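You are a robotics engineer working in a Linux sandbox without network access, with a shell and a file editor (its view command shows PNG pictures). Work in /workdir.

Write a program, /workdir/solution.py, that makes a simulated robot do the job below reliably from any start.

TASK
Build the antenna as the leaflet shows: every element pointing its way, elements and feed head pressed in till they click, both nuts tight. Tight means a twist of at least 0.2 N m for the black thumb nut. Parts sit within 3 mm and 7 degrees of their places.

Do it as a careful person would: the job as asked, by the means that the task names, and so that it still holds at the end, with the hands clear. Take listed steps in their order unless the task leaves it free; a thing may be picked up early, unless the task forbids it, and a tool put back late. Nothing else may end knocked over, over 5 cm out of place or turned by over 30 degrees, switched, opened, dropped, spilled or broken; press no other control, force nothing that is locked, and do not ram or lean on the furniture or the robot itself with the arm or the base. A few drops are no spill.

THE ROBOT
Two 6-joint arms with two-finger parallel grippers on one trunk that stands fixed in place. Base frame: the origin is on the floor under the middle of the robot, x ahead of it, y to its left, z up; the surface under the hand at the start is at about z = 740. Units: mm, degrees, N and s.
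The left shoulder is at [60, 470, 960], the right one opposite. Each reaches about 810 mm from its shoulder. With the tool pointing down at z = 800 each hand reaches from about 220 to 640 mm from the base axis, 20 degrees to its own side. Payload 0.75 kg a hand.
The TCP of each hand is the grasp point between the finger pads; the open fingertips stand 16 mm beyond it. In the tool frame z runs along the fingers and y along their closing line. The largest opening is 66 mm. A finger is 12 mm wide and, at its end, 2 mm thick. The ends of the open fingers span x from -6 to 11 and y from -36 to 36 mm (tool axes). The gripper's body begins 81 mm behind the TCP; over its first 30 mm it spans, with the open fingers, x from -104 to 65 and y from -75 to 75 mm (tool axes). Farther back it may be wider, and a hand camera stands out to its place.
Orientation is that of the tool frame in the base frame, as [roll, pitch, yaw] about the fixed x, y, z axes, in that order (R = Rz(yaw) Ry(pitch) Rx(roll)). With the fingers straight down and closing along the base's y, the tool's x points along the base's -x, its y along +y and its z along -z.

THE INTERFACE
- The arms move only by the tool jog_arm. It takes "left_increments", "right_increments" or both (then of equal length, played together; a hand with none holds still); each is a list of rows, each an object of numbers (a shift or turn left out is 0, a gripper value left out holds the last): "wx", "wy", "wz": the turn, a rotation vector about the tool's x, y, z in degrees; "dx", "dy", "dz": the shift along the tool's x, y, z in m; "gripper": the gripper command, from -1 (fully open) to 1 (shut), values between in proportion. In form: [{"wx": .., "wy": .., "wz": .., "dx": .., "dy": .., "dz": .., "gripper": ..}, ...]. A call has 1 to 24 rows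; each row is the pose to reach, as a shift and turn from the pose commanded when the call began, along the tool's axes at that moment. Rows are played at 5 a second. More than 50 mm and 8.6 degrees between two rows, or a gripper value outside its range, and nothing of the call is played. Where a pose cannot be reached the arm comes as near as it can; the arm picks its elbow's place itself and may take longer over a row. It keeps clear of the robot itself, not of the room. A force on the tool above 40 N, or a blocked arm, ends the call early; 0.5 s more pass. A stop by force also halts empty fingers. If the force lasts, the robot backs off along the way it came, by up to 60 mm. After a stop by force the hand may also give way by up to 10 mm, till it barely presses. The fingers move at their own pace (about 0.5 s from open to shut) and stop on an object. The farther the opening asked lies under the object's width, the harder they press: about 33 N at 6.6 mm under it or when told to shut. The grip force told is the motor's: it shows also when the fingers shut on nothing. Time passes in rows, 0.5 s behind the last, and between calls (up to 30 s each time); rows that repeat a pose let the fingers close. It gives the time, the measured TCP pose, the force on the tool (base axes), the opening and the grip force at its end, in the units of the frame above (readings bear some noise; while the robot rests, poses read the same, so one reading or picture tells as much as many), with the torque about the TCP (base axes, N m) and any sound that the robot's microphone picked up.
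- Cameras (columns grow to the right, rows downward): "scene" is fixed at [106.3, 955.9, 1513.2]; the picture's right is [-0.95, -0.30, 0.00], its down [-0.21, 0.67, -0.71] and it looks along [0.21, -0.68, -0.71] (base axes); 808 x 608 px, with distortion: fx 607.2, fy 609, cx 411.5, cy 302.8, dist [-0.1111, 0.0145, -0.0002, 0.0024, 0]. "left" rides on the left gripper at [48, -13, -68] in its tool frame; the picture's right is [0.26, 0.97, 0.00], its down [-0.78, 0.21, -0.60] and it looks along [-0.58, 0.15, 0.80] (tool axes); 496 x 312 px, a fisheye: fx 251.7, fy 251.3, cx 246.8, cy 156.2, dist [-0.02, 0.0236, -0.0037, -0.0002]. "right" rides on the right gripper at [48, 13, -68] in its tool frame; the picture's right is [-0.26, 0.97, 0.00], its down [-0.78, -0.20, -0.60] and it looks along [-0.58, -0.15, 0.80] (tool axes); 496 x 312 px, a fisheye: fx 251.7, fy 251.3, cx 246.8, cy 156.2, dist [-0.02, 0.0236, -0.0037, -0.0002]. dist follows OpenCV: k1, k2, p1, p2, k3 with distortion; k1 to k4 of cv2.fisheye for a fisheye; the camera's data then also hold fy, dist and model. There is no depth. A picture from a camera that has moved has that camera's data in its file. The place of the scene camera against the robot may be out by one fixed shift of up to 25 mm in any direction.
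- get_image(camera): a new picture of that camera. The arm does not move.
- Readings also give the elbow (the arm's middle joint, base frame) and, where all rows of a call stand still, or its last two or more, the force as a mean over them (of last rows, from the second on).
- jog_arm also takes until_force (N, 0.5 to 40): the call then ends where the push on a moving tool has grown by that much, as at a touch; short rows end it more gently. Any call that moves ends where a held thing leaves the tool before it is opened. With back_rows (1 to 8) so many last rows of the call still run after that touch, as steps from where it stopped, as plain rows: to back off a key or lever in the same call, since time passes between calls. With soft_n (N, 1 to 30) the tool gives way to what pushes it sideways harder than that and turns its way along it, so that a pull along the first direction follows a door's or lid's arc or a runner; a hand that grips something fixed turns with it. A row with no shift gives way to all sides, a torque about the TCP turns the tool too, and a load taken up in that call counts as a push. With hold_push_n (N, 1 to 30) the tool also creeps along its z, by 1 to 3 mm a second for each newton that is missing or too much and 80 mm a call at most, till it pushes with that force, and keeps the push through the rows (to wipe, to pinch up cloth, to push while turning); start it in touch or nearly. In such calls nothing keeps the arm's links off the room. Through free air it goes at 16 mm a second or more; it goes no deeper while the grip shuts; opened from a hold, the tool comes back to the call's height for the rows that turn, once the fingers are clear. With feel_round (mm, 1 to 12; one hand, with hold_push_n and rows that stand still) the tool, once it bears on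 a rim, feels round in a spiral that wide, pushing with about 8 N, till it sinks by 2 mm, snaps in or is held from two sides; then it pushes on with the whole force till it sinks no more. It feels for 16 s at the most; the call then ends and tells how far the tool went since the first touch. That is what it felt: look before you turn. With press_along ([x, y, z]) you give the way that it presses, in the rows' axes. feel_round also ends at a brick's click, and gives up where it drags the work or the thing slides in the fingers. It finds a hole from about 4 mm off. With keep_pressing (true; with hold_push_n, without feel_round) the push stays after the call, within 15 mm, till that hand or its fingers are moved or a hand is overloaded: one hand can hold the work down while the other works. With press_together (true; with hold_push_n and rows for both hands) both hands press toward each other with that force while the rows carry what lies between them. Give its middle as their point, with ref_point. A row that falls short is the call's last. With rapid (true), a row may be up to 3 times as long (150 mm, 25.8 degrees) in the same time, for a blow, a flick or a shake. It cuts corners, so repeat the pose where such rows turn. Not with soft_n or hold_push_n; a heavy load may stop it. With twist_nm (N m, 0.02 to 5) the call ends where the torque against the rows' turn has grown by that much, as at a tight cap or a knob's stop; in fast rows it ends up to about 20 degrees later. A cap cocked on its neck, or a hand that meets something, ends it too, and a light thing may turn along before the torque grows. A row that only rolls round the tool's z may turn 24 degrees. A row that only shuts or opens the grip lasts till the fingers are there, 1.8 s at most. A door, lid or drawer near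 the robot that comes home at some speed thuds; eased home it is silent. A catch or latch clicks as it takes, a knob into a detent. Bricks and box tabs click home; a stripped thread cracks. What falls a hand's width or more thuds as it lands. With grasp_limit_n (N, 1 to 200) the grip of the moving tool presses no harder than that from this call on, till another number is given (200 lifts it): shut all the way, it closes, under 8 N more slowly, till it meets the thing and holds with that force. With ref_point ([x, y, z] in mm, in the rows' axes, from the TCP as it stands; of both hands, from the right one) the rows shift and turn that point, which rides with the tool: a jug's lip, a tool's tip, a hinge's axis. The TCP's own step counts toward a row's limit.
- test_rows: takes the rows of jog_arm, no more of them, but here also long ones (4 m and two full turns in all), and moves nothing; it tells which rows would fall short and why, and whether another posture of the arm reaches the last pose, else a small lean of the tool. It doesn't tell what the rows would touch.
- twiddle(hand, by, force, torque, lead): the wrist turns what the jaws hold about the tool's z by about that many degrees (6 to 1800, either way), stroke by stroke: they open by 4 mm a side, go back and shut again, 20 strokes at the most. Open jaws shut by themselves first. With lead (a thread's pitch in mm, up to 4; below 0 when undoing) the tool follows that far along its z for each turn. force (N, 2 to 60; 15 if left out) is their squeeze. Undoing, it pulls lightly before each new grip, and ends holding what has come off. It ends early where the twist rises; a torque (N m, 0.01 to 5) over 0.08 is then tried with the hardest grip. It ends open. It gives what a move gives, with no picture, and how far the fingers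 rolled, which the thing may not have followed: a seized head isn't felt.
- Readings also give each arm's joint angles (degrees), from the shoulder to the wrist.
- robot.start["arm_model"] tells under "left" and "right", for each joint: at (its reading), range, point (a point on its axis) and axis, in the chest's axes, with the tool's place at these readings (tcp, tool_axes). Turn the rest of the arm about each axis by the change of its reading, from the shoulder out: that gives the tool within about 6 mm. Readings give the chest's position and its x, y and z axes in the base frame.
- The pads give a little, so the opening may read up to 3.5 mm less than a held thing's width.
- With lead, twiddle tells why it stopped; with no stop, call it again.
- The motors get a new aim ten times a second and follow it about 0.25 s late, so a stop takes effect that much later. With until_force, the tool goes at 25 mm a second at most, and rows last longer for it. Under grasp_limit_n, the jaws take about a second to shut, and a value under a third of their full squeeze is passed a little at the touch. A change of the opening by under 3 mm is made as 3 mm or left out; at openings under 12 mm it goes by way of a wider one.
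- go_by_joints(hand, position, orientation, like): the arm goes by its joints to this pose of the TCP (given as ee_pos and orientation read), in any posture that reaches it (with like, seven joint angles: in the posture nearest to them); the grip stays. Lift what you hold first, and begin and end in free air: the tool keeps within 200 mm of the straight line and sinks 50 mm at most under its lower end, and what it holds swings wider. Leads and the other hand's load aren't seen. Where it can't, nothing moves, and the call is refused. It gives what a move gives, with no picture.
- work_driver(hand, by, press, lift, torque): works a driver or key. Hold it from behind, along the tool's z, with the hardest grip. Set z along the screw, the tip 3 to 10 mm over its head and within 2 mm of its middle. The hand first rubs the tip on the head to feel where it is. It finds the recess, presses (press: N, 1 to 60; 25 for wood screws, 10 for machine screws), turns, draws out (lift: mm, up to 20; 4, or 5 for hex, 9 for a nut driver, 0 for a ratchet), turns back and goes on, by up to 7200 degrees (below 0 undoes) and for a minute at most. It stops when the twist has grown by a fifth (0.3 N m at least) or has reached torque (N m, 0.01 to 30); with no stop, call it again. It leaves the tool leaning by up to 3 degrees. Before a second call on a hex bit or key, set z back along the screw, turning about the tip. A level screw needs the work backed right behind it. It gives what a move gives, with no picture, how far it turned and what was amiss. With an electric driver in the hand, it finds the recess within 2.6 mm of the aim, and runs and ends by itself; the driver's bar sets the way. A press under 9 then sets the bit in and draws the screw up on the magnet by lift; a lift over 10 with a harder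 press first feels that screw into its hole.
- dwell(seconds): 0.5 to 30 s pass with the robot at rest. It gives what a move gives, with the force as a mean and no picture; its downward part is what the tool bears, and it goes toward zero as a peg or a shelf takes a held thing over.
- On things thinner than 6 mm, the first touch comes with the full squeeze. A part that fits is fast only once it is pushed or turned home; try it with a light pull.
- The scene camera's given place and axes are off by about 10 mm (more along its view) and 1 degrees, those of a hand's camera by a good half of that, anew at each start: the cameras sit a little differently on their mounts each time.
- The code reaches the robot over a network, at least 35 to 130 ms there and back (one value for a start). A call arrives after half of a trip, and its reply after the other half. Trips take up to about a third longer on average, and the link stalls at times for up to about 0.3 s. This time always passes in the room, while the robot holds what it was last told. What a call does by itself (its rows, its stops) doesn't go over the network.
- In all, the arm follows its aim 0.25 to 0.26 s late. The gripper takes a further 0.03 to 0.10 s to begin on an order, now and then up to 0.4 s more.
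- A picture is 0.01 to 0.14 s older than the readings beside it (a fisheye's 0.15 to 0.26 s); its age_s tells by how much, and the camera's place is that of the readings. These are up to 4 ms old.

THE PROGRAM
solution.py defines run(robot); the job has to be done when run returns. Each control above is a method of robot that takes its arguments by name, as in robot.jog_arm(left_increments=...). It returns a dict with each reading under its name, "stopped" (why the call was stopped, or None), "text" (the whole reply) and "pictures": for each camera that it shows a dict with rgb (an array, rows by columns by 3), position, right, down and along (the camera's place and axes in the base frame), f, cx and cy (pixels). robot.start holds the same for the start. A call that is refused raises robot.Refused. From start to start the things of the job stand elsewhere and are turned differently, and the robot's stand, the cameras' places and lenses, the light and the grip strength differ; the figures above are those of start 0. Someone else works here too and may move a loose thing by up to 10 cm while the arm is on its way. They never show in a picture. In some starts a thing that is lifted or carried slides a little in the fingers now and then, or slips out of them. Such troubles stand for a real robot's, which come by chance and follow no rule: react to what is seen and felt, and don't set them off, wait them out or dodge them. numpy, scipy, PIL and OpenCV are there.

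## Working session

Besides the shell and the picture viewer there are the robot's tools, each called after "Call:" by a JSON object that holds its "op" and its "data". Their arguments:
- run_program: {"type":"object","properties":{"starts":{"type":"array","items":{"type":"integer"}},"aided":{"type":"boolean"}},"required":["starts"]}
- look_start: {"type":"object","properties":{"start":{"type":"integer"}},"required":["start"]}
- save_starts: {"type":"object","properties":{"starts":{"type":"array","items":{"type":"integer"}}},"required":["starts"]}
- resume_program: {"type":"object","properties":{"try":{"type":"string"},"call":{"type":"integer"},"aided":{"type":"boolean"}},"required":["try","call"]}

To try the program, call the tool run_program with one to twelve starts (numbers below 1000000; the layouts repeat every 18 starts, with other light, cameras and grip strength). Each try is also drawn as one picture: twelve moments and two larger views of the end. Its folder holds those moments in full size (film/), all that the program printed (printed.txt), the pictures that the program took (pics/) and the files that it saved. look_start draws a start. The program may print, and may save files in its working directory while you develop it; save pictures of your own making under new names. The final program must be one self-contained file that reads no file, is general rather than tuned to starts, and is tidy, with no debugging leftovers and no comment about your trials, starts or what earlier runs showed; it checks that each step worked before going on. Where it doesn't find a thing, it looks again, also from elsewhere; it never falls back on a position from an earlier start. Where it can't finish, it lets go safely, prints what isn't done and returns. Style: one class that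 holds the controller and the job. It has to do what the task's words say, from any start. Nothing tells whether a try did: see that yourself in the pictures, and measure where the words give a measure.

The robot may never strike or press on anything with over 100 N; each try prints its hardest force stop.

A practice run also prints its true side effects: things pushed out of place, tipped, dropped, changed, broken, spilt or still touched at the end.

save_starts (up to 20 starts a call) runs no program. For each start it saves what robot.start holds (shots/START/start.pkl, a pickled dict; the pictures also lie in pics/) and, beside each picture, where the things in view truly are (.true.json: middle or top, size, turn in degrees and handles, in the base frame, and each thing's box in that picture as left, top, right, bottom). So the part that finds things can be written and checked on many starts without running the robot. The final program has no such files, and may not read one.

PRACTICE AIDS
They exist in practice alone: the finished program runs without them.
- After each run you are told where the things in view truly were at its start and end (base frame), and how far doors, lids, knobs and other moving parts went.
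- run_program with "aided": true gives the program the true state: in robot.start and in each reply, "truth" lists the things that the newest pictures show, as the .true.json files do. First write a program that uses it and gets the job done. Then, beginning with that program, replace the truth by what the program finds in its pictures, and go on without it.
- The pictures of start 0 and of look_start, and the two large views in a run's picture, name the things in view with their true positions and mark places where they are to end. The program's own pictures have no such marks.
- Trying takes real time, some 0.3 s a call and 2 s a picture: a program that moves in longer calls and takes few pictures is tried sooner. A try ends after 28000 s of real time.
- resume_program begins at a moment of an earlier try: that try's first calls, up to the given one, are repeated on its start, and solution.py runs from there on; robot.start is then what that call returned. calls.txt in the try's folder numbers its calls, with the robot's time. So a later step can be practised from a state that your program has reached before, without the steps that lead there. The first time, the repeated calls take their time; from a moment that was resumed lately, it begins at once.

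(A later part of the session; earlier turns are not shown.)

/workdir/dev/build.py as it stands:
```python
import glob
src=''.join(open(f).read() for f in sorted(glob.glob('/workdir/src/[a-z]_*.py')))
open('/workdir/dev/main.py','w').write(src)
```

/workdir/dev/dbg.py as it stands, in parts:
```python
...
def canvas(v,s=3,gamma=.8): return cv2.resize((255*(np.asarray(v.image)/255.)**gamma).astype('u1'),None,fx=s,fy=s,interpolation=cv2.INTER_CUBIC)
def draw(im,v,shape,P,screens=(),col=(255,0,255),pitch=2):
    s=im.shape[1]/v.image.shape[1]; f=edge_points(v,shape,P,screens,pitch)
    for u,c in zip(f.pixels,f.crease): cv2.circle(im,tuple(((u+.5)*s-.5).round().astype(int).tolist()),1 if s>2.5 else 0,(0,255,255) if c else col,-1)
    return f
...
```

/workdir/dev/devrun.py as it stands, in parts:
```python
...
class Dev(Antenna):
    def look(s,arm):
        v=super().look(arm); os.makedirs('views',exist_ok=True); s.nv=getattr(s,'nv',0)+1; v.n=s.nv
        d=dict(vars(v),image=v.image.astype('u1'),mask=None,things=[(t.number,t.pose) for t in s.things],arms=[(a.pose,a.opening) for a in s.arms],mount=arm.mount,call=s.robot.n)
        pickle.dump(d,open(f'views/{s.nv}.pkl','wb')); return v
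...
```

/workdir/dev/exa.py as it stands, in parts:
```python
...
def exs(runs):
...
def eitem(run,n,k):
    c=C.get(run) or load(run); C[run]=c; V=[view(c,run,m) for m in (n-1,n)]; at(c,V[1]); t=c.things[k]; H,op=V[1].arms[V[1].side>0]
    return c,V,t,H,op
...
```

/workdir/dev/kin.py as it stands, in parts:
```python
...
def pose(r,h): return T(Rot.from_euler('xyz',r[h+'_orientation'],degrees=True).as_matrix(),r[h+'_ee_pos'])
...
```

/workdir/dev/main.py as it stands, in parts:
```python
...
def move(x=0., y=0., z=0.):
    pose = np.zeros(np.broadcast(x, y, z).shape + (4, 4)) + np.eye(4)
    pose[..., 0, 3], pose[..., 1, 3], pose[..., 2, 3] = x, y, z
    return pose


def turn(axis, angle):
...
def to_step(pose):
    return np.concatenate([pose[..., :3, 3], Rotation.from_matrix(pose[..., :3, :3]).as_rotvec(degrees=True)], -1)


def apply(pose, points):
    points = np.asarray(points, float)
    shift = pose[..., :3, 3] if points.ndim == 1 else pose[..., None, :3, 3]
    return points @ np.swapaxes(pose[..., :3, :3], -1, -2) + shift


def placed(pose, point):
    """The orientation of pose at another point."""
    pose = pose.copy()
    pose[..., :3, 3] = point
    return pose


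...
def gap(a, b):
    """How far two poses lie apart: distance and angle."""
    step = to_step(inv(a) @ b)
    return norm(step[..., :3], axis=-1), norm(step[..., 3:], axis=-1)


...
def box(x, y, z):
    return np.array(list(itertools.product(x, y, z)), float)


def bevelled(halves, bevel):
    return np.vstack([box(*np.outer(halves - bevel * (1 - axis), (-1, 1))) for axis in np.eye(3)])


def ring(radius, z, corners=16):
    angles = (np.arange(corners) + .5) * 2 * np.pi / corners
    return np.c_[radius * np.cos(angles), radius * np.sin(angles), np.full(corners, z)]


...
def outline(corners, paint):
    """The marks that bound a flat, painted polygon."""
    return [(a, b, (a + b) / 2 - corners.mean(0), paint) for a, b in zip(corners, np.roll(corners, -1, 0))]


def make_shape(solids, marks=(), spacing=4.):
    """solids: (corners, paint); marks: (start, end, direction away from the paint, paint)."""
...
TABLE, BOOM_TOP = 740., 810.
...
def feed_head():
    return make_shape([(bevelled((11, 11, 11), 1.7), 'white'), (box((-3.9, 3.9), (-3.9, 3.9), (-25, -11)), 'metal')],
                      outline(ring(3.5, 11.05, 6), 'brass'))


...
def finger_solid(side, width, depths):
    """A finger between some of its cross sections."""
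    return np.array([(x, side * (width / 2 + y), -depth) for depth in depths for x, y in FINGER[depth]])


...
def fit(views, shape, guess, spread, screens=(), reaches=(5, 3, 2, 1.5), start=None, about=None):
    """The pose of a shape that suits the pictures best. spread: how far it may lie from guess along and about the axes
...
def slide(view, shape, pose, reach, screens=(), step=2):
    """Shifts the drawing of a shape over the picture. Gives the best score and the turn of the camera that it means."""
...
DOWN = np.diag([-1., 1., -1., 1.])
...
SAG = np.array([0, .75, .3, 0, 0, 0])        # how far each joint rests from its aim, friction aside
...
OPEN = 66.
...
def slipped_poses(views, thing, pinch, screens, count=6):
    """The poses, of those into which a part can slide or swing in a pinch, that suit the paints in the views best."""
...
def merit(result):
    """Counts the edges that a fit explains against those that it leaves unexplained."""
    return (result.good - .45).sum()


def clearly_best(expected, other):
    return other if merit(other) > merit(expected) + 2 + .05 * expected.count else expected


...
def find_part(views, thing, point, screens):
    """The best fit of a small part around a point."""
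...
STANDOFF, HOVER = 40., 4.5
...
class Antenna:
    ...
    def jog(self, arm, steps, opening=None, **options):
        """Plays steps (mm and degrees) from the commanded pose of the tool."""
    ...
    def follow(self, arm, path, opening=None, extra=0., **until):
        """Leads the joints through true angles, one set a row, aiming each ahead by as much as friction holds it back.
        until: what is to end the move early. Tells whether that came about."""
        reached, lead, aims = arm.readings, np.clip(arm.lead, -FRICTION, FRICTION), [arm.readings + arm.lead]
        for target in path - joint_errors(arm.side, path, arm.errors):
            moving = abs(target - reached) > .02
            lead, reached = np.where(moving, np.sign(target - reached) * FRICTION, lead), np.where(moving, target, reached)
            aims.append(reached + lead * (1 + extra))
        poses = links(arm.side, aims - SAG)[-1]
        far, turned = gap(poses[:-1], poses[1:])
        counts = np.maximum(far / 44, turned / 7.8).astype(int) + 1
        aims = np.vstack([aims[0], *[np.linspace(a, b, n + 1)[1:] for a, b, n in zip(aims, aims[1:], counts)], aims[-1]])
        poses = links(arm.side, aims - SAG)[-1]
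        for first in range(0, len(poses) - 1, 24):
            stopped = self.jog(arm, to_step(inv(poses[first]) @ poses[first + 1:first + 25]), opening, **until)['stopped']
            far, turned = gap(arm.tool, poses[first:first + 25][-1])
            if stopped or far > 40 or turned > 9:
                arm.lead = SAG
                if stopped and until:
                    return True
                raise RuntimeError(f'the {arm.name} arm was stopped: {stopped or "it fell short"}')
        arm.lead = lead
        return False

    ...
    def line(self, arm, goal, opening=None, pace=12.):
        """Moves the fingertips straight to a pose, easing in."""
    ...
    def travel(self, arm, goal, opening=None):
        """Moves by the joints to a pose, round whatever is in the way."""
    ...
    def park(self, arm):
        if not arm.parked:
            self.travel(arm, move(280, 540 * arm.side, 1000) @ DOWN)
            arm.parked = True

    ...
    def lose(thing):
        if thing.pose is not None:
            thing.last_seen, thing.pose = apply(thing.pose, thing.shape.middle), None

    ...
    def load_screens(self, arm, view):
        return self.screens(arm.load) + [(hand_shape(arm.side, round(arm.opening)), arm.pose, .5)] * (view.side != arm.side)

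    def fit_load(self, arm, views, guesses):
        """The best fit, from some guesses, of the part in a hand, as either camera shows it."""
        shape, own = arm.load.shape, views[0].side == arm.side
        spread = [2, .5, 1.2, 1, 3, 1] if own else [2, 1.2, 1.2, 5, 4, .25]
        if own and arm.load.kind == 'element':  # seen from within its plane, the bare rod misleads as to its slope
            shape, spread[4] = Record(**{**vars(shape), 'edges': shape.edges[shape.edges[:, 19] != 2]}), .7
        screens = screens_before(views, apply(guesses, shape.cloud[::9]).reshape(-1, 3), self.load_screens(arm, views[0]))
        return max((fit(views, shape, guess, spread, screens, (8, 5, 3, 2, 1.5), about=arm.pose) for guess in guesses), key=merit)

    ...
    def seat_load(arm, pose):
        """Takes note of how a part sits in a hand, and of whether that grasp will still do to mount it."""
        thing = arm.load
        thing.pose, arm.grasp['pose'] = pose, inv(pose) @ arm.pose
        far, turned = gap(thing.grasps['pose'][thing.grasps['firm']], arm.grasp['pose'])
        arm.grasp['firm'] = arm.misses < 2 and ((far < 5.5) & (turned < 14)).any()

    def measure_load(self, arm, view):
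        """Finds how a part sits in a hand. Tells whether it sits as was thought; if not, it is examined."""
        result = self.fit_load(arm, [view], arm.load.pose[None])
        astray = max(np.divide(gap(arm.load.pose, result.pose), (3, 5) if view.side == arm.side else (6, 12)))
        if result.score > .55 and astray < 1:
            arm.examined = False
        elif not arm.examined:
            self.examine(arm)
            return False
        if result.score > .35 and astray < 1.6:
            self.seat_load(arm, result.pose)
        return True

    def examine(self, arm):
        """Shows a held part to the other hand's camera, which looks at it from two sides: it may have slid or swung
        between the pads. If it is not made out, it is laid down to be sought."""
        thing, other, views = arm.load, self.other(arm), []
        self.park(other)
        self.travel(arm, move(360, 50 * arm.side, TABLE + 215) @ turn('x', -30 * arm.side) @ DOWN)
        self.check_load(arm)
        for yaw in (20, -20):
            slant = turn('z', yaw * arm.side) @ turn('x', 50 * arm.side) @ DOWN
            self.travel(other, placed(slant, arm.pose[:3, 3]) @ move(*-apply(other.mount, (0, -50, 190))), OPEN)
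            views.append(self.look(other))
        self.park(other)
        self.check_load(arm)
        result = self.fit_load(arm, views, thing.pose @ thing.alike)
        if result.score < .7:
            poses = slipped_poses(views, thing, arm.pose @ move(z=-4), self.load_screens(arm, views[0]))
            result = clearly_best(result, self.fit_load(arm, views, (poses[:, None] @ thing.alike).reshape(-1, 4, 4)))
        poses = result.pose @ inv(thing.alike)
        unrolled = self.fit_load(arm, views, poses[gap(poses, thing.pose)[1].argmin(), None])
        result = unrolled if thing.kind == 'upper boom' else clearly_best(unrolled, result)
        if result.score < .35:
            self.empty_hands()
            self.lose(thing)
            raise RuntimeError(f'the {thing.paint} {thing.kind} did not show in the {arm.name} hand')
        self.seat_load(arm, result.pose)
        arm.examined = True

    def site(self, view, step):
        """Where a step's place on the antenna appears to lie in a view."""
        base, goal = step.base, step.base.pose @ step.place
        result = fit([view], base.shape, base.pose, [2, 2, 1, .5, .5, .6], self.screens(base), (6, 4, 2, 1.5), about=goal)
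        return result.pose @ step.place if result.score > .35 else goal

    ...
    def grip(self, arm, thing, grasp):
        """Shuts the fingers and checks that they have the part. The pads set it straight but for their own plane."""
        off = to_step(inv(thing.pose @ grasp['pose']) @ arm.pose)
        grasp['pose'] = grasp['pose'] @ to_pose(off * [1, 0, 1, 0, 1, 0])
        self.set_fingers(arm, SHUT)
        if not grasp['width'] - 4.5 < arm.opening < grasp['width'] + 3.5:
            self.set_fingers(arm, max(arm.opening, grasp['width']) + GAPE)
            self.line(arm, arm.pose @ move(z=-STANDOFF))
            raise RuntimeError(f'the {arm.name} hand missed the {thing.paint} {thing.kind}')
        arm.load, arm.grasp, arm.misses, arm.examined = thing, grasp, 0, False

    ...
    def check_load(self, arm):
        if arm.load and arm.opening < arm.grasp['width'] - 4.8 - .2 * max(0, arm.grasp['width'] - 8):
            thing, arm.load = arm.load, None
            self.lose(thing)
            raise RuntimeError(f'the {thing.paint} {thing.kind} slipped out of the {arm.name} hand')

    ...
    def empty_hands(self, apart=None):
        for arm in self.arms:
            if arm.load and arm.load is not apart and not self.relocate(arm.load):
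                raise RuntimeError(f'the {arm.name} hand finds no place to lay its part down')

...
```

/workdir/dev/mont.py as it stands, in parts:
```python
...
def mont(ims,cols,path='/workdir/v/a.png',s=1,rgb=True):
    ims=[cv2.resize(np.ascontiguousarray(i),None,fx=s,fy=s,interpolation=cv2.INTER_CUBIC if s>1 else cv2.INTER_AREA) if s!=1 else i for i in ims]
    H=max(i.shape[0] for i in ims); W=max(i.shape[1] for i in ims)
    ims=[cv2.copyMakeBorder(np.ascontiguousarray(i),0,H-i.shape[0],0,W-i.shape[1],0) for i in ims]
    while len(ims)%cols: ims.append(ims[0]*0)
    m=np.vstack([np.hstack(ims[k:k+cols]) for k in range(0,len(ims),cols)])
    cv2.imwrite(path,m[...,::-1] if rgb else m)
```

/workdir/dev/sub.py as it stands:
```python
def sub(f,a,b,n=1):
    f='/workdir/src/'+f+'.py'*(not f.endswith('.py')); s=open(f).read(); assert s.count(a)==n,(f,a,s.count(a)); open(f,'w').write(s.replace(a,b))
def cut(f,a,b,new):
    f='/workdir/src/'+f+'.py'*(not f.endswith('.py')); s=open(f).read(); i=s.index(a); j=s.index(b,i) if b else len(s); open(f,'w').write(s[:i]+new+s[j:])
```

View /workdir/v/a.png

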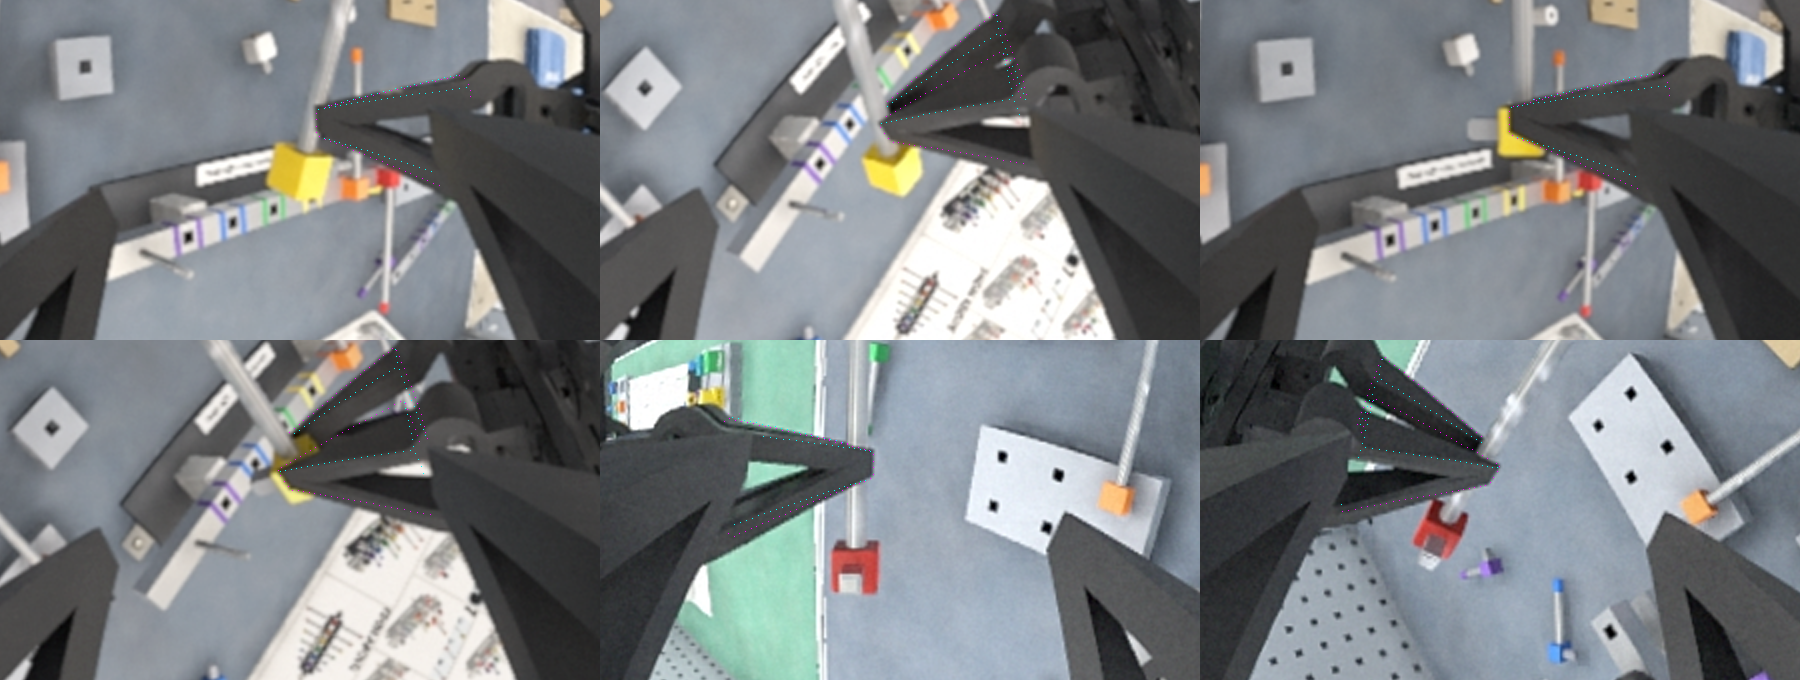

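```bash
cd /workdir/dev; export OMP_NUM_THREADS=1 OPENBLAS_NUM_THREADS=1; cat > ed.py <<'E'
from sub import *
sub('h_ctl','''            stopped = self.jog(arm, to_step(inv(poses[first]) @ poses[first + 1:first + 25]), opening, **until)['stopped']
            far, turned = gap(arm.tool, poses[first:first + 25][-1])
            if stopped or far > 40 or turned > 9:
                arm.lead = SAG
                if stopped and until:
                    return True
                raise RuntimeError(f'the {arm.name} arm was stopped: {stopped or "it fell short"}')
''','''            last = min(first + 24, len(poses) - 1)
            stopped = self.jog(arm, to_step(inv(poses[first]) @ poses[first + 1:last + 1]), opening, **until)['stopped']
            far, turned = gap(arm.tool, poses[last])
            if stopped or not until and (far > 40 or turned > 9):
                pressing = not stopped and norm(self.reply[arm.name + '_contact_force']) > 18
                arm.lead = aims[last] - arm.readings if pressing else SAG
                if until:
                    return True
                raise RuntimeError(f'the {arm.name} arm was stopped: {stopped or "it fell short"}')
''')
sub('c_models','''    return make_shape([(bevelled((11, 11, 11), 1.7), 'white'), (box((-3.9, 3.9), (-3.9, 3.9), (-25, -11)), 'metal')],
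                      outline(ring(3.5, 11.05, 6), 'brass'))
''','''    """Its shaded sides are no brighter than the bench, so its outline is treated like that of bare metal."""
    shape = make_shape([(bevelled((11, 11, 11), 2.5), 'metal'), (box((-3.9, 3.9), (-3.9, 3.9), (-25, -11)), 'metal')],
                       outline(ring(4.1, 11.8, 12), 'brass'))
    shape.patches = [(shape.patches[0][0], 'white'), shape.patches[1], (ring(2, 11.8, 4), 'brass')]
    return shape
''')
sub('i_look','''        spread = [2, .5, 1.2, 1, 3, 1] if own else [2, 1.2, 1.2, 5, 4, .25]
''','''        spread = [2, .5, 1.2, 1, 3, 1] if own else [2, 2, 2, 5, 4, 1]
''')
cut('i_look','    def measure_load','    def site','''    def measure_load(self, arm, view):
        """Finds how a part sits in a hand. Tells whether it sits as was thought; if not, it is examined.
        Each examination lowers what is asked of the view."""
        thing, own = arm.load, view.side == arm.side
        swing = slide(view, thing.shape, thing.pose, 14, self.load_screens(arm, view))[1]
        slid = placed(thing.pose, apply(view.pose @ swing @ inv(view.pose), thing.pose[:3, 3]))
        result = clearly_best(*(self.fit_load(arm, [view], pose[None]) for pose in (thing.pose, slid)))
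        astray = max(np.divide(gap(thing.pose, result.pose), (3, 5) if own else (8, 12))) / (1 + .6 * arm.examined)
        agreed = astray < 1 and result.score > (.33 if arm.examined else .35 + .2 * astray)
        if agreed:
            self.seat_load(arm, result.pose)
        elif arm.examined < 2:
            self.examine(arm)
            return False
        return True

    def examine(self, arm):
        """Shows a held part to the other hand's camera, which looks at it from two sides: it may have slid or swung
        between the pads. If it is not made out, it is laid down to be sought."""
        thing, other, views = arm.load, self.other(arm), []
        self.park(other)
        self.travel(arm, move(360, 50 * arm.side, TABLE + 215) @ turn('x', -30 * arm.side) @ DOWN)
        self.check_load(arm)
        for yaw in (20, -20):
            slant = turn('z', yaw * arm.side) @ turn('x', 50 * arm.side) @ DOWN
            self.travel(other, placed(slant, arm.pose[:3, 3]) @ move(*-apply(other.mount, (0, -50, 190))), OPEN)
            views.append(self.look(other))
        self.park(other)
        self.check_load(arm)
        result = self.find_load(arm, views)
        if result.score < .42:
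            self.empty_hands()
            self.lose(thing)
            raise RuntimeError(f'the {thing.paint} {thing.kind} did not show in the {arm.name} hand')
        self.seat_load(arm, result.pose)
        arm.examined += 1

    def find_load(self, arm, views):
        """The best fit of a held part in the other hand's views, which are first set right by the fingers that hold it."""
        thing, fingers = arm.load, make_shape([(finger_solid(side, arm.opening, (0, 53)), 'black') for side in (1, -1)])
        seen = fit(views, fingers, arm.pose, [3, 3, 3, .3, .3, .3], [(thing.shape, thing.pose, .5)], (10, 6, 3, 2, 1.5)).pose
        for view in views:
            view.pose = arm.pose @ inv(seen) @ view.pose
        result, screens = self.fit_load(arm, views, thing.pose @ thing.alike), self.load_screens(arm, views[0])
        if result.score < .7:
            poses = slipped_poses(views, thing, arm.pose @ move(z=-4), screens)
            result = clearly_best(result, self.fit_load(arm, views, (poses[:, None] @ thing.alike).reshape(-1, 4, 4)))
        if result.score < .55 and thing.kind != 'upper boom':
            result = clearly_best(result, find_part(views, thing, result.pose[:3, 3], screens))
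        poses = result.pose @ inv(thing.alike)
        unrolled = self.fit_load(arm, views, poses[gap(poses, thing.pose)[1].argmin(), None])
        return unrolled if thing.kind == 'upper boom' else clearly_best(unrolled, result)

''')
sub('k_skill','thing, grasp, 0, False','thing, grasp, 0, 0')
E
python3 ed.py && python3 build.py; cat > exb.py <<'E'
from exa import *
ims=[]
for run,n,k,d,b in exs(sys.argv[1]):
    c,V,t,H,op=eitem(run,n,k); a=c.arms[V[1].side>0]; a.pose,a.opening,a.load=H,op,t; P=t.pose
    t0=time.time(); r=c.find_load(a,V); a.load=None
    print(run[-2:],n,k,'ex',d.tolist(),b,'now %.2f/%d'%(r.score,r.count),st(inv(P)@r.pose),'%.0fs'%(time.time()-t0))
    if r.score<.6 or b<.5:
        for v in V:
            im=canvas(v,2); draw(im,v,t.shape,r.pose,c.load_screens(a,v)[-1:],pitch=3); im=im[20:400,280:730].copy(); cv2.putText(im,f'{run[-2:]}:{n} %.2f'%r.score,(5,20),0,.7,(255,255,0),2); ims.append(im)
mont(ims[:16],4)
E
python3 exb.py 035 2>&1 | tail -70
```

```text
38 53 7 ex [0.6, 5.0, 3.2, -0.2, 0.3, -0.7] 0.57 now 0.59/201 [0.3, 1.8, 3.3, -1.4, -0.0, -1.1] 1s
38 58 7 ex [-4.4, -1.7, -3.2, 2.5, -0.9, -0.1] 0.73 now 0.73/181 [-4.1, 1.8, -0.4, 3.5, -1.0, 0.3] 0s
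38 113 3 ex [-1.5, 0.5, -0.9, 0.2, 0.1, -0.4] 0.71 now 0.73/195 [0.9, -0.2, -0.1, 0.1, -0.6, -0.3] 0s
38 123 5 ex [-1.9, 1.0, -3.5, 0.4, -0.7, -0.1] 0.71 now 0.71/232 [-1.3, -2.2, -0.9, 0.3, -0.8, -0.2] 0s
38 138 9 ex [2.8, -0.9, 1.7, 1.9, 0.6, 0.8] 0.71 now 0.75/183 [0.8, -1.8, 0.8, 0.0, 0.8, 0.7] 0s
38 160 19 ex [-0.6, -5.8, -2.7, -4.8, 0.0, -0.0] 0.68 now 0.65/92 [0.8, -3.3, -0.4, -4.3, -0.4, 0.3] 1s
38 164 19 ex [-0.5, -2.7, 1.5, -3.0, -0.6, 0.6] 0.68 now 0.63/94 [1.1, -0.6, 2.9, -2.3, -1.1, 1.0] 1s
38 168 19 ex [-0.3, -2.4, 2.0, -1.5, 0.9, -0.9] 0.65 now 0.59/91 [-0.3, 0.2, 2.0, 0.1, -0.3, 0.2] 1s
38 177 19 ex [-0.0, -3.2, -4.6, -3.4, 1.4, -0.4] 0.77 now 0.73/79 [2.8, -3.4, -0.1, -3.4, 1.1, -0.5] 1s
38 182 19 ex [0.5, -5.3, -3.4, -6.6, -0.1, -0.1] 0.7 now 0.71/89 [2.6, -4.7, -0.6, -6.4, 0.6, -0.1] 1s
42 81 13 ex [-3.5, -6.6, 4.0, 2.0, 2.9, 5.7] 0.75 now 0.76/150 [-0.2, -8.0, 1.2, 0.8, 2.1, 5.8] 1s
42 122 3 ex [1.4, -0.2, 1.9, 1.4, -0.2, -0.0] 0.73 now 0.72/148 [2.2, 1.2, 2.4, 1.4, -0.2, 0.1] 0s
42 159 12 ex [0.4, -0.8, -2.3, -1.4, 0.9, -0.1] 0.69 now 0.71/179 [0.7, 0.6, -0.9, -1.1, 1.1, -0.4] 0s
42 168 19 ex [0.1, 0.1, -0.1, 1.9, 1.9, -1.0] 0.59 now 0.65/75 [2.9, -1.6, 0.1, -1.1, 0.0, 0.8] 1s
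42 173 19 ex [-6.3, 1.2, -7.6, 1.3, 5.6, -0.8] 0.63 now 0.76/81 [-2.7, -1.9, -6.9, 5.2, 9.1, -2.1] 1s
42 214 19 ex [-8.9, -0.5, -8.2, -0.0, -39.7, 0.1] 0.36 now 0.65/97 [-8.2, -1.1, -4.8, 0.7, 6.3, -0.3] 2s
43 52 6 ex [7.5, 53.1, -0.1, -0.9, -0.7, -52.0] 0.5 now 0.68/173 [5.9, 51.5, 1.1, 0.3, 0.3, -50.4] 1s
43 56 6 ex [-1.8, -0.2, -7.2, -1.0, -3.7, 0.0] 0.61 now 0.63/184 [0.7, 1.6, -5.8, 0.1, -3.2, -0.9] 1s
43 88 8 ex [-1.5, -0.5, -1.3, 0.5, 5.8, -0.0] 0.68 now 0.69/189 [1.3, 2.2, 0.3, -0.5, 6.4, -0.7] 1s
43 92 8 ex [0.1, 0.1, 0.2, -0.2, -0.0, -0.1] 0.64 now 0.64/189 [2.1, 1.3, 1.9, -0.6, 0.6, -0.8] 1s
43 96 8 ex [-0.2, -0.2, -0.1, -1.2, 0.2, -0.2] 0.67 now 0.68/189 [2.1, 1.8, 1.5, -0.8, 0.7, -0.8] 1s
43 100 8 ex [-0.2, -0.5, 0.0, 0.7, 0.1, 0.0] 0.73 now 0.73/189 [2.5, 2.5, 1.5, 0.5, 0.4, -0.6] 0s
43 108 10 ex [9.4, 27.7, -0.7, -1.1, -0.3, -39.2] 0.61 now 0.62/187 [7.6, 27.9, -2.1, -0.6, -0.6, -39.4] 2s
45 156 19 ex [-0.7, 1.0, 3.5, -0.2, -2.7, 2.7] 0.68 now 0.57/87 [-1.6, 1.4, 3.8, 0.9, -0.4, 0.3] 1s
45 229 19 ex [-0.3, -1.2, -0.1, -4.3, 0.8, -0.7] 0.6 now 0.73/81 [0.9, 0.3, 0.6, -3.1, 1.0, -0.8] 0s
45 236 19 ex [-0.8, 1.5, 1.8, 7.8, 0.9, 1.0] 0.62 now 0.59/94 [1.1, 0.7, 3.6, 9.6, 2.0, 1.6] 1s
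45 241 19 ex [1.7, 0.1, -0.6, 0.8, -0.1, 0.8] 0.57 now 0.58/90 [1.7, 0.3, 0.4, -0.6, 1.4, -0.4] 1s
45 246 19 ex [7.8, 0.2, -5.1, 0.7, -5.2, 0.9] 0.59 now 0.55/100 [7.5, -2.2, -2.1, -1.7, -5.2, -1.2] 1s
46 105 4 ex [0.1, 3.7, 0.3, 2.7, 1.0, -0.5] 0.68 now 0.70/232 [-0.1, 0.9, 3.7, 1.3, 1.3, -0.2] 1s
46 109 4 ex [-4.9, -4.9, 1.1, -0.4, 0.9, 1.6] 0.53 now 0.58/205 [-1.5, -3.3, 1.3, -1.3, 1.2, 0.9] 1s
47 78 10 ex [0.8, -0.3, 1.7, -1.7, -1.2, -1.0] 0.71 now 0.73/191 [0.5, -0.1, 4.8, -0.9, -0.8, -0.5] 0s
47 82 10 ex [0.5, -0.6, 0.7, 0.1, -1.4, -0.0] 0.76 now 0.78/190 [0.6, -0.5, 3.6, 1.2, -0.8, 0.6] 0s
47 88 10 ex [0.4, 0.1, 15.8, -0.6, -20.4, -0.2] 0.53 now 0.47/135 [-1.3, 1.2, 13.4, -1.7, -23.6, -0.6] 1s
47 95 10 ex [0.9, -1.0, 13.4, -0.8, -18.8, -0.3] 0.44 now 0.55/126 [-2.1, -0.5, 16.3, -2.3, -17.4, -1.5] 1s
48 37 2 ex [-0.6, 0.5, -2.4, -0.8, 1.2, 0.5] 0.75 now 0.74/235 [-1.7, -1.5, -2.7, -0.5, 1.1, 0.5] 0s
48 50 6 ex [-1.0, 1.6, 1.3, -0.5, -0.3, 1.3] 0.66 now 0.66/226 [-1.2, 2.4, -0.3, -0.7, -0.2, 1.3] 1s
48 60 8 ex [-0.9, 0.2, 1.6, -1.6, 0.0, 0.2] 0.67 now 0.66/205 [-1.3, -0.1, -0.0, -2.1, 0.2, 0.1] 1s
48 65 8 ex [-0.3, -0.1, -2.8, -0.4, -0.7, -0.0] 0.73 now 0.73/186 [1.2, 1.7, -1.1, 0.2, -0.6, -0.1] 0s
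48 140 5 ex [-1.1, 0.6, 1.2, -0.8, 0.1, 0.0] 0.65 now 0.65/251 [-1.9, 0.5, -0.5, -1.2, 0.3, -0.2] 1s
48 170 12 ex [3.1, 2.5, -2.6, 2.4, -0.7, -0.6] 0.75 now 0.78/133 [-0.5, 0.3, 0.8, 0.7, -0.1, -0.9] 0s
48 187 19 ex [0.1, -0.7, 0.1, 2.3, 88.9, -0.7] 0.4 now 0.56/81 [0.2, -1.7, -0.3, -3.8, -0.7, -1.2] 1s
48 191 19 ex [-0.3, -0.3, -0.2, 0.2, -90.6, -0.7] 0.69 now 0.71/79 [-2.4, 0.7, -0.4, -0.4, -89.6, 0.5] 0s
48 197 19 ex [5.2, 1.4, -2.7, 0.2, -2.2, 0.2] 0.36 now 0.53/89 [4.1, 0.6, 0.2, 1.0, -7.2, 1.1] 1s
48 203 19 ex [1.5, 1.1, 3.0, 3.1, -38.3, 1.9] 0.41 now 0.54/95 [2.4, -0.9, 6.7, 1.1, -37.1, 1.0] 1s
48 210 19 ex [-0.0, 5.4, -3.8, -98.8, -0.2, 1.9] 0.36 now 0.49/92 [-1.0, 5.3, -0.8, 7.9, 1.0, 1.0] 1s
48 214 19 ex [1.2, -0.5, -0.2, -2.0, -1.1, -0.1] 0.58 now 0.61/82 [0.4, -2.5, -1.2, 90.4, -0.7, 0.8] 1s
48 218 19 ex [0.4, 0.5, 1.1, 89.0, -0.8, 0.8] 0.62 now 0.65/55 [0.0, -1.4, 1.3, 179.1, 0.1, -0.7] 1s
48 222 19 ex [0.2, -1.1, -1.0, 2.1, 0.7, 0.8] 0.43 now 0.65/78 [0.2, -3.4, -0.6, 4.3, 0.8, 0.6] 1s
48 226 19 ex [1.4, 2.1, -1.6, 5.2, -1.8, -1.7] 0.55 now 0.61/78 [-1.3, -1.9, -1.2, 3.5, 0.8, 0.7] 1s
50 99 17 ex [-0.5, -0.2, 0.7, 0.1, -0.3, -0.1] 0.77 now 0.79/50 [-1.2, -0.2, 1.4, -0.2, -0.3, -0.0] 0s
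50 115 2 ex [-0.2, 0.2, 2.7, -0.5, 10.0, -0.4] 0.69 now 0.69/211 [0.7, 2.0, 5.0, -0.6, 10.0, -0.2] 1s
50 129 7 ex [-5.1, 3.0, -0.3, -3.0, 2.3, -16.5] 0.36 now 0.63/197 [-1.4, 0.1, -0.7, -19.3, -19.2, -3.7] 2s
50 141 7 ex [2.4, -1.1, 1.8, 0.6, -8.6, -5.1] 0.61 now 0.61/232 [1.9, 0.7, 1.2, -0.0, -8.3, -5.6] 1s
50 153 8 ex [-0.3, 0.6, -0.3, 0.4, 1.9, -0.0] 0.57 now 0.56/177 [-0.2, 1.3, 0.4, -0.1, 1.5, 0.2] 1s
51 75 9 ex [1.9, 0.7, 8.9, -1.9, 3.1, -0.1] 0.4 now 0.00/0 [0.5, -1.2, 7.8, 0.7, -46.5, -173.7] 1s
51 81 9 ex [3.5, 0.4, -0.1, -2.7, -41.7, 1.1] 0.72 now 0.72/121 [1.1, -1.1, 2.0, -1.4, -42.0, 0.6] 1s
51 85 9 ex [-1.5, -0.3, 13.6, -0.5, 0.6, 0.4] 0.63 now 0.66/74 [-2.1, -0.3, 16.0, 0.5, 0.5, -0.7] 1s
51 91 9 ex [7.2, 0.3, 11.7, -1.3, -68.0, 1.0] 0.58 now 0.53/15 [7.1, 0.1, 13.0, -1.0, -60.3, 0.6] 1s
51 103 8 ex [-6.3, -1.2, -1.7, 0.9, 64.2, 0.6] 0.77 now 0.77/208 [-3.4, 1.3, -0.5, 1.8, 64.1, 0.8] 1s
52 58 7 ex [2.0, 0.9, 0.6, -2.7, 2.7, -1.0] 0.38 now 0.46/172 [1.7, 0.5, -0.2, -3.7, 3.9, -0.7] 1s
52 160 19 ex [0.5, 1.2, 2.5, 0.3, 0.9, -1.0] 0.65 now 0.65/88 [-1.1, 0.5, 2.2, -1.0, 0.5, -0.9] 1s
52 164 19 ex [-0.7, -2.3, -1.3, -3.5, 2.1, -2.5] 0.68 now 0.55/86 [-1.4, -1.8, 0.6, -3.0, 2.2, -2.6] 1s
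52 170 19 ex [-0.2, -2.6, 0.8, -3.7, -0.7, 0.3] 0.62 now 0.61/90 [-1.2, -2.8, 2.9, -4.9, -0.2, -0.4] 1s
53 149 19 ex [-0.4, 0.4, -3.0, -5.8, -0.3, -1.4] 0.44 now 0.54/84 [0.1, 1.1, 0.2, 0.6, 0.4, 1.7] 1s
53 153 19 ex [0.4, 0.1, 0.6, 0.2, 0.0, -0.0] 0.67 now 0.65/79 [0.7, 1.5, 2.3, 0.0, 1.5, -0.2] 1s
```

View /workdir/v/a.png

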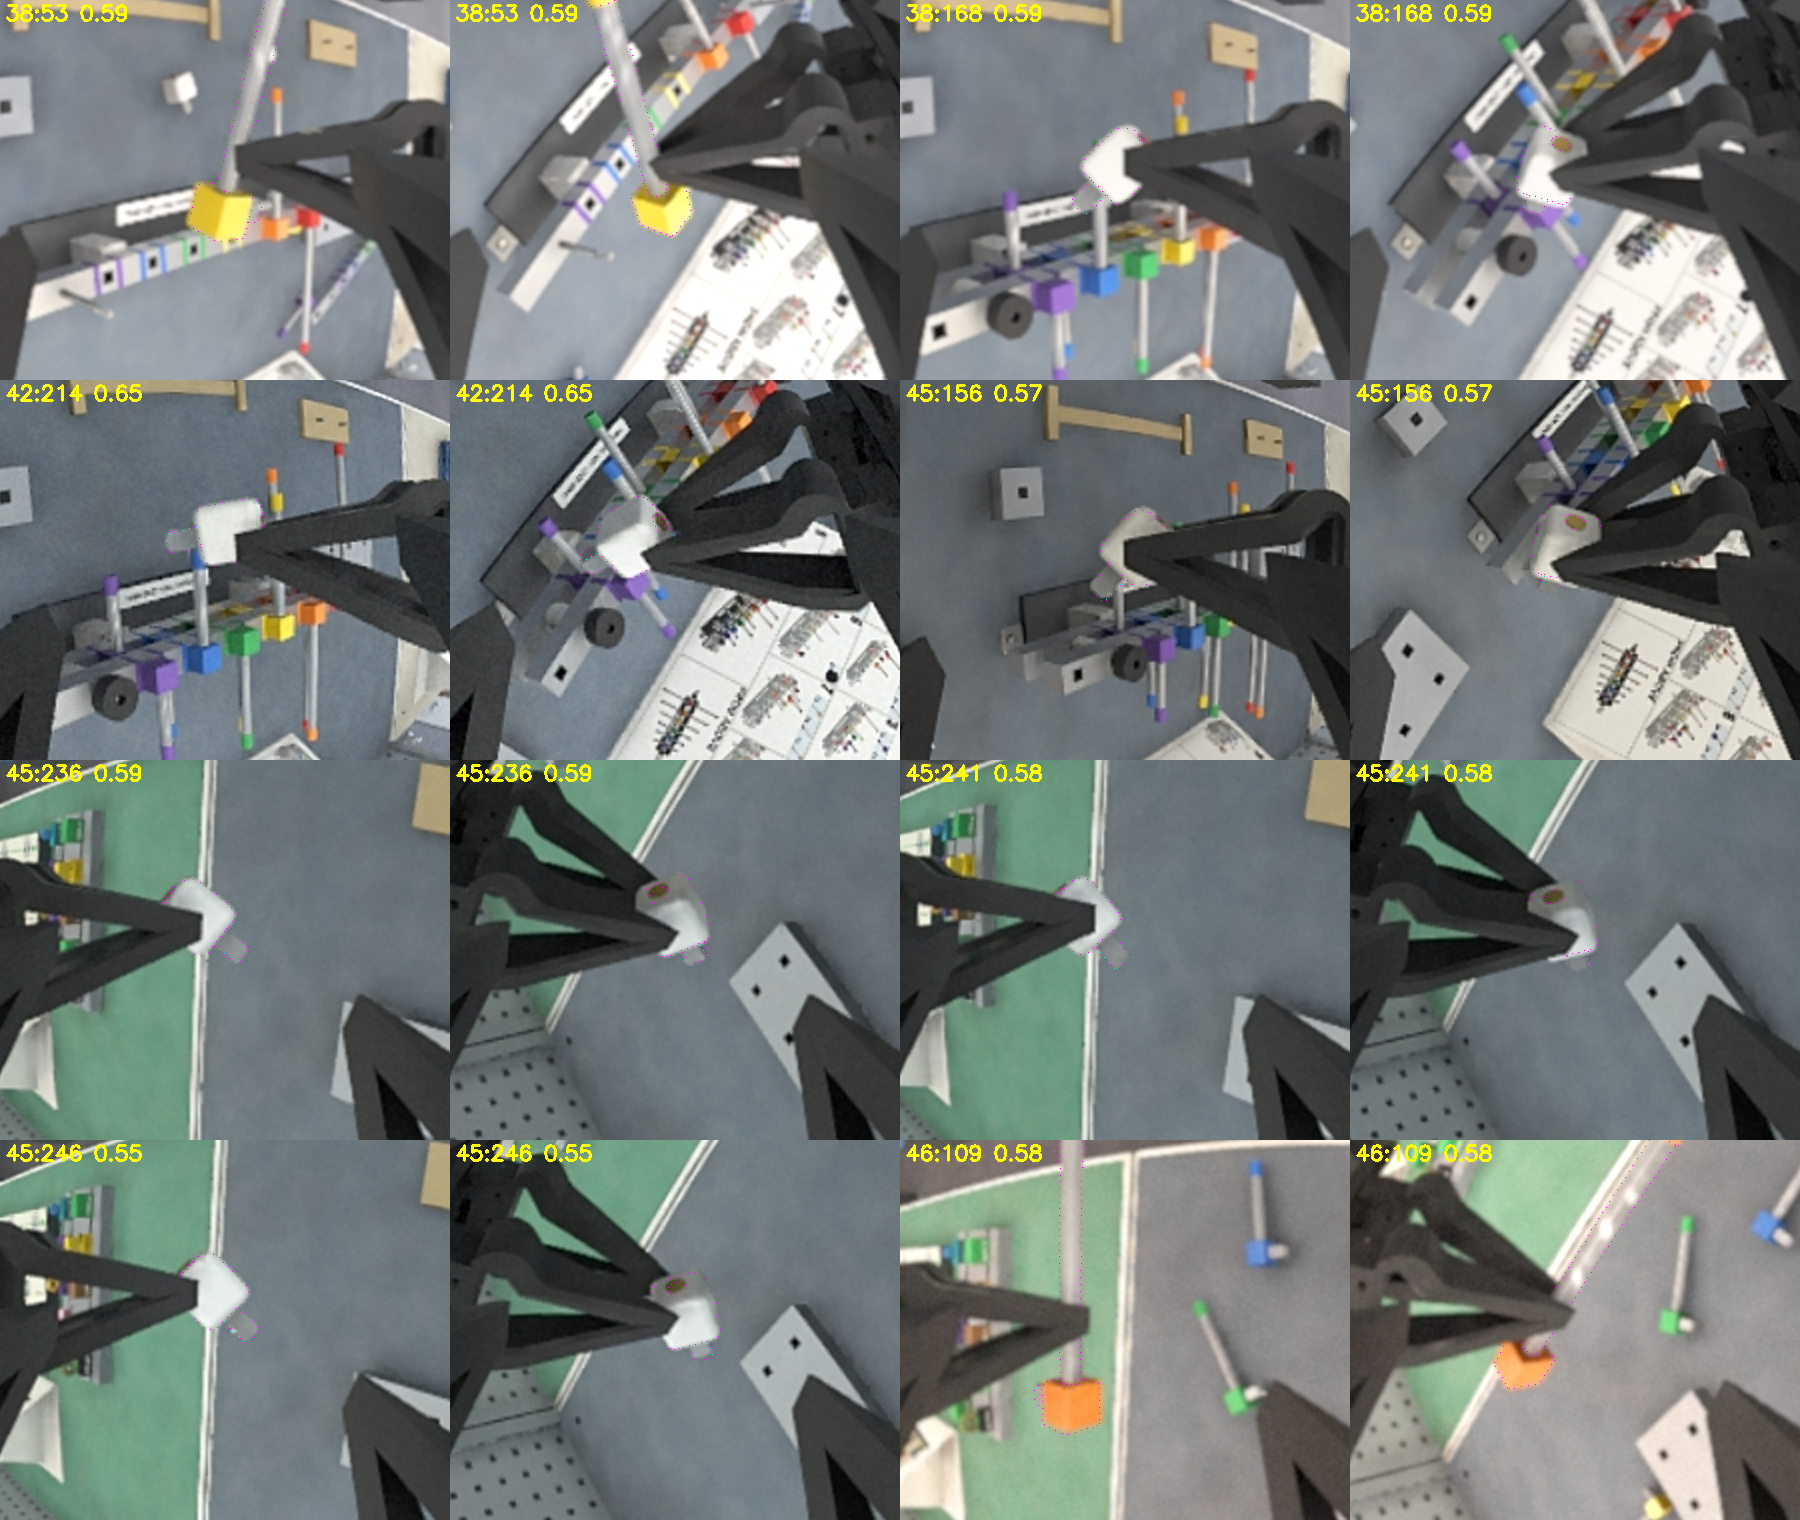

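```bash
cd /workdir/dev; export OMP_NUM_THREADS=1 OPENBLAS_NUM_THREADS=1; cat > ed.py <<'E'
from sub import *
sub('i_look','''        if result.score < .42:
            self.empty_hands()''','''        if result.score < .42 or result.count < 30:
            self.empty_hands()''')
sub('i_look','''        self.seat_load(arm, result.pose)
        arm.examined += 1
''','''        aside = arm.pose[:3, 1] @ (result.pose - thing.pose)[:3, 3]     # ill seen from here, and fixed by the pads
        self.seat_load(arm, move(*-arm.pose[:3, 1] * aside * (abs(aside) < 4)) @ result.pose)
        arm.examined += 1
''')
sub('f_find','''    return other if merit(other) > merit(expected) + 2 + .05 * expected.count else expected''',
'''    better = merit(other) > merit(expected) + 2 + .05 * expected.count and other.count > expected.count / 3
    return other if better else expected''')
sub('k_skill','''            self.line(arm, arm.pose @ move(z=-STANDOFF))
            raise RuntimeError(f'the {arm.name} hand missed''','''            self.line(arm, arm.pose @ move(z=-STANDOFF))
            self.other(arm).examined = 0
            raise RuntimeError(f'the {arm.name} hand missed''')
E
python3 ed.py && python3 build.py; cd ../runs; grep -n -B7 -A1 "missed the white feed" 035_start42/notes.txt 035_start47/notes.txt | cut -c1-240 | grep -v trace | head -70
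```

```text
035_start42/notes.txt-443-  v214 examine [-8.9, -0.5, -8.2, -0.0, -39.7, 0.1] firm False merits [-17, -19, -18, -17, -19, -8] best 0.36/66 43
035_start42/notes.txt-444-!! the white feed head has shifted in the left hand
035_start42/notes.txt-445- #1573 route white feed head19 20.4 l w22 p[8.6, 0.6, -1.3] z[-0.8, -0.0, -0.6] y[-0.0, 1.0, 0.0] r w8 p[-0.0, -2.6, -18.5] z[-0.0, -0.87, 0.5] y[-1.0, 0.0, 0.0] l w22 p[-0.0, -1.0, -3.9] z[-0.0, -0.26, -0.97] y[-1
035_start42/notes.txt-446-  v215 load other [-0.3, -0.0, -0.5, 0.3, -0.9, -0.4] sc 0.31/66 ex
035_start42/notes.txt-447-   settle True 9 [-0.4  0.1  0.3] [-0.2, -0.0, 0.2]
035_start42/notes.txt:450:!! the right hand missed the white feed head
035_start42/notes.txt-451- #1594 route white feed head19 20.3 l w22 p[8.6, 0.6, -1.3] z[-0.8, -0.0, -0.6] y[-0.0, 1.0, 0.0] r w8 p[-0.0, -2.6, -18.5] z[-0.0, -0.87, 0.5] y[1.0, -0.0, -0.0] l w22 p[-0.0, -1.0, -3.9] z[-0.0, -0.26, -0.97] y[-
035_start42/notes.txt-452-  v216 load other [-0.6, 0.5, 0.0, 1.3, -2.0, -1.8] sc 0.38/70 ex
035_start42/notes.txt:453:!! the right hand missed the white feed head
035_start42/notes.txt-454- #1612 route white feed head19 20.1 l w22 p[9.1, 0.4, -1.7] z[-0.82, -0.04, -0.57] y[-0.0, 1.0, -0.0] r w8 p[0.0, 2.6, -18.5] z[0.0, 0.87, 0.5] y[1.0, -0.0, 0.0] l w22 p[0.0, 1.0, -3.9] z[0.0, 0.26, -0.97] y[1.0, 0
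035_start42/notes.txt-455-  v217 load other [0.8, -0.1, -0.7, -1.1, 1.7, 1.5] sc 0.26/69 ex
035_start42/notes.txt:456:!! the right hand missed the white feed head
035_start42/notes.txt-457- #1629 route white feed head19 20.4 l w22 p[9.1, 0.4, -1.7] z[-0.82, -0.04, -0.57] y[-0.0, 1.0, -0.0] r w8 p[0.0, 2.6, -18.5] z[0.0, 0.87, 0.5] y[-1.0, 0.0, 0.0] l w22 p[0.0, 1.0, -3.9] z[0.0, 0.26, -0.97] y[1.0, 0
035_start42/notes.txt-458-  v218 load other [-0.7, -0.8, 1.1, -1.7, 0.3, 2.4] sc 0.28/72 ex
035_start42/notes.txt:459:!! the right hand missed the white feed head
035_start42/notes.txt-460-  relocate white feed head19 [338.7, 2.6, 887.1, -50.0, -58.4, 17.1]
035_start42/notes.txt-461-  v219 load other [0.1, -0.7, 0.1, -1.2, -1.0, 1.8] sc 0.27/78 ex
035_start42/notes.txt-462-   settle True 10 [ 0.7 -0.9 -0. ] [-0.0, -0.5, 0.0]
035_start42/notes.txt:465:!! the right hand missed the white feed head
035_start42/notes.txt-466-  relocate white feed head19 [351.6, -3.4, 898.6, 173.8, -60.7, 97.0]
--
035_start47/notes.txt-17-  v35 confirm True [0.1, 0.5, 0.0, -0.0, 0.0, -0.1] head 0.2 flat 0.78/108 free 0.79 last 0.78/108
035_start47/notes.txt-18-  v36 confirm True [0.2, 0.4, -0.1, -0.0, 0.0, -0.1] head -0.2 flat 0.87/235 free 0.87 last 0.94/128
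035_start47/notes.txt-19-  #154 grip right 6.5 moved [-0.3, 0.5, 0.3, -0.2, -0.1, -0.3]
035_start47/notes.txt-20-  relocated True [321.6, -338.4, 749.3, -90.0, 2.4, 179.3]
035_start47/notes.txt-21-  relocate white feed head19 [454.7, -107.2, 751.1, 90.0, 0.0, 129.7]
035_start47/notes.txt-22-  v37 confirm True [1.3, -0.1, 0.2, 0.0, 1.4, 0.0] head -0.1 flat 0.66/42 free 0.76 last 0.67/42
035_start47/notes.txt-23-  v38 confirm True [-0.9, -0.4, -0.1, -0.0, -0.4, 0.0] head -0.4 flat 0.62/101 free 0.64 last 0.63/59
035_start47/notes.txt:24:!! the right hand missed the white feed head
035_start47/notes.txt-25-  relocate white feed head19 [454.6, -106.8, 750.6, 90.0, 0.0, 130.6]
```

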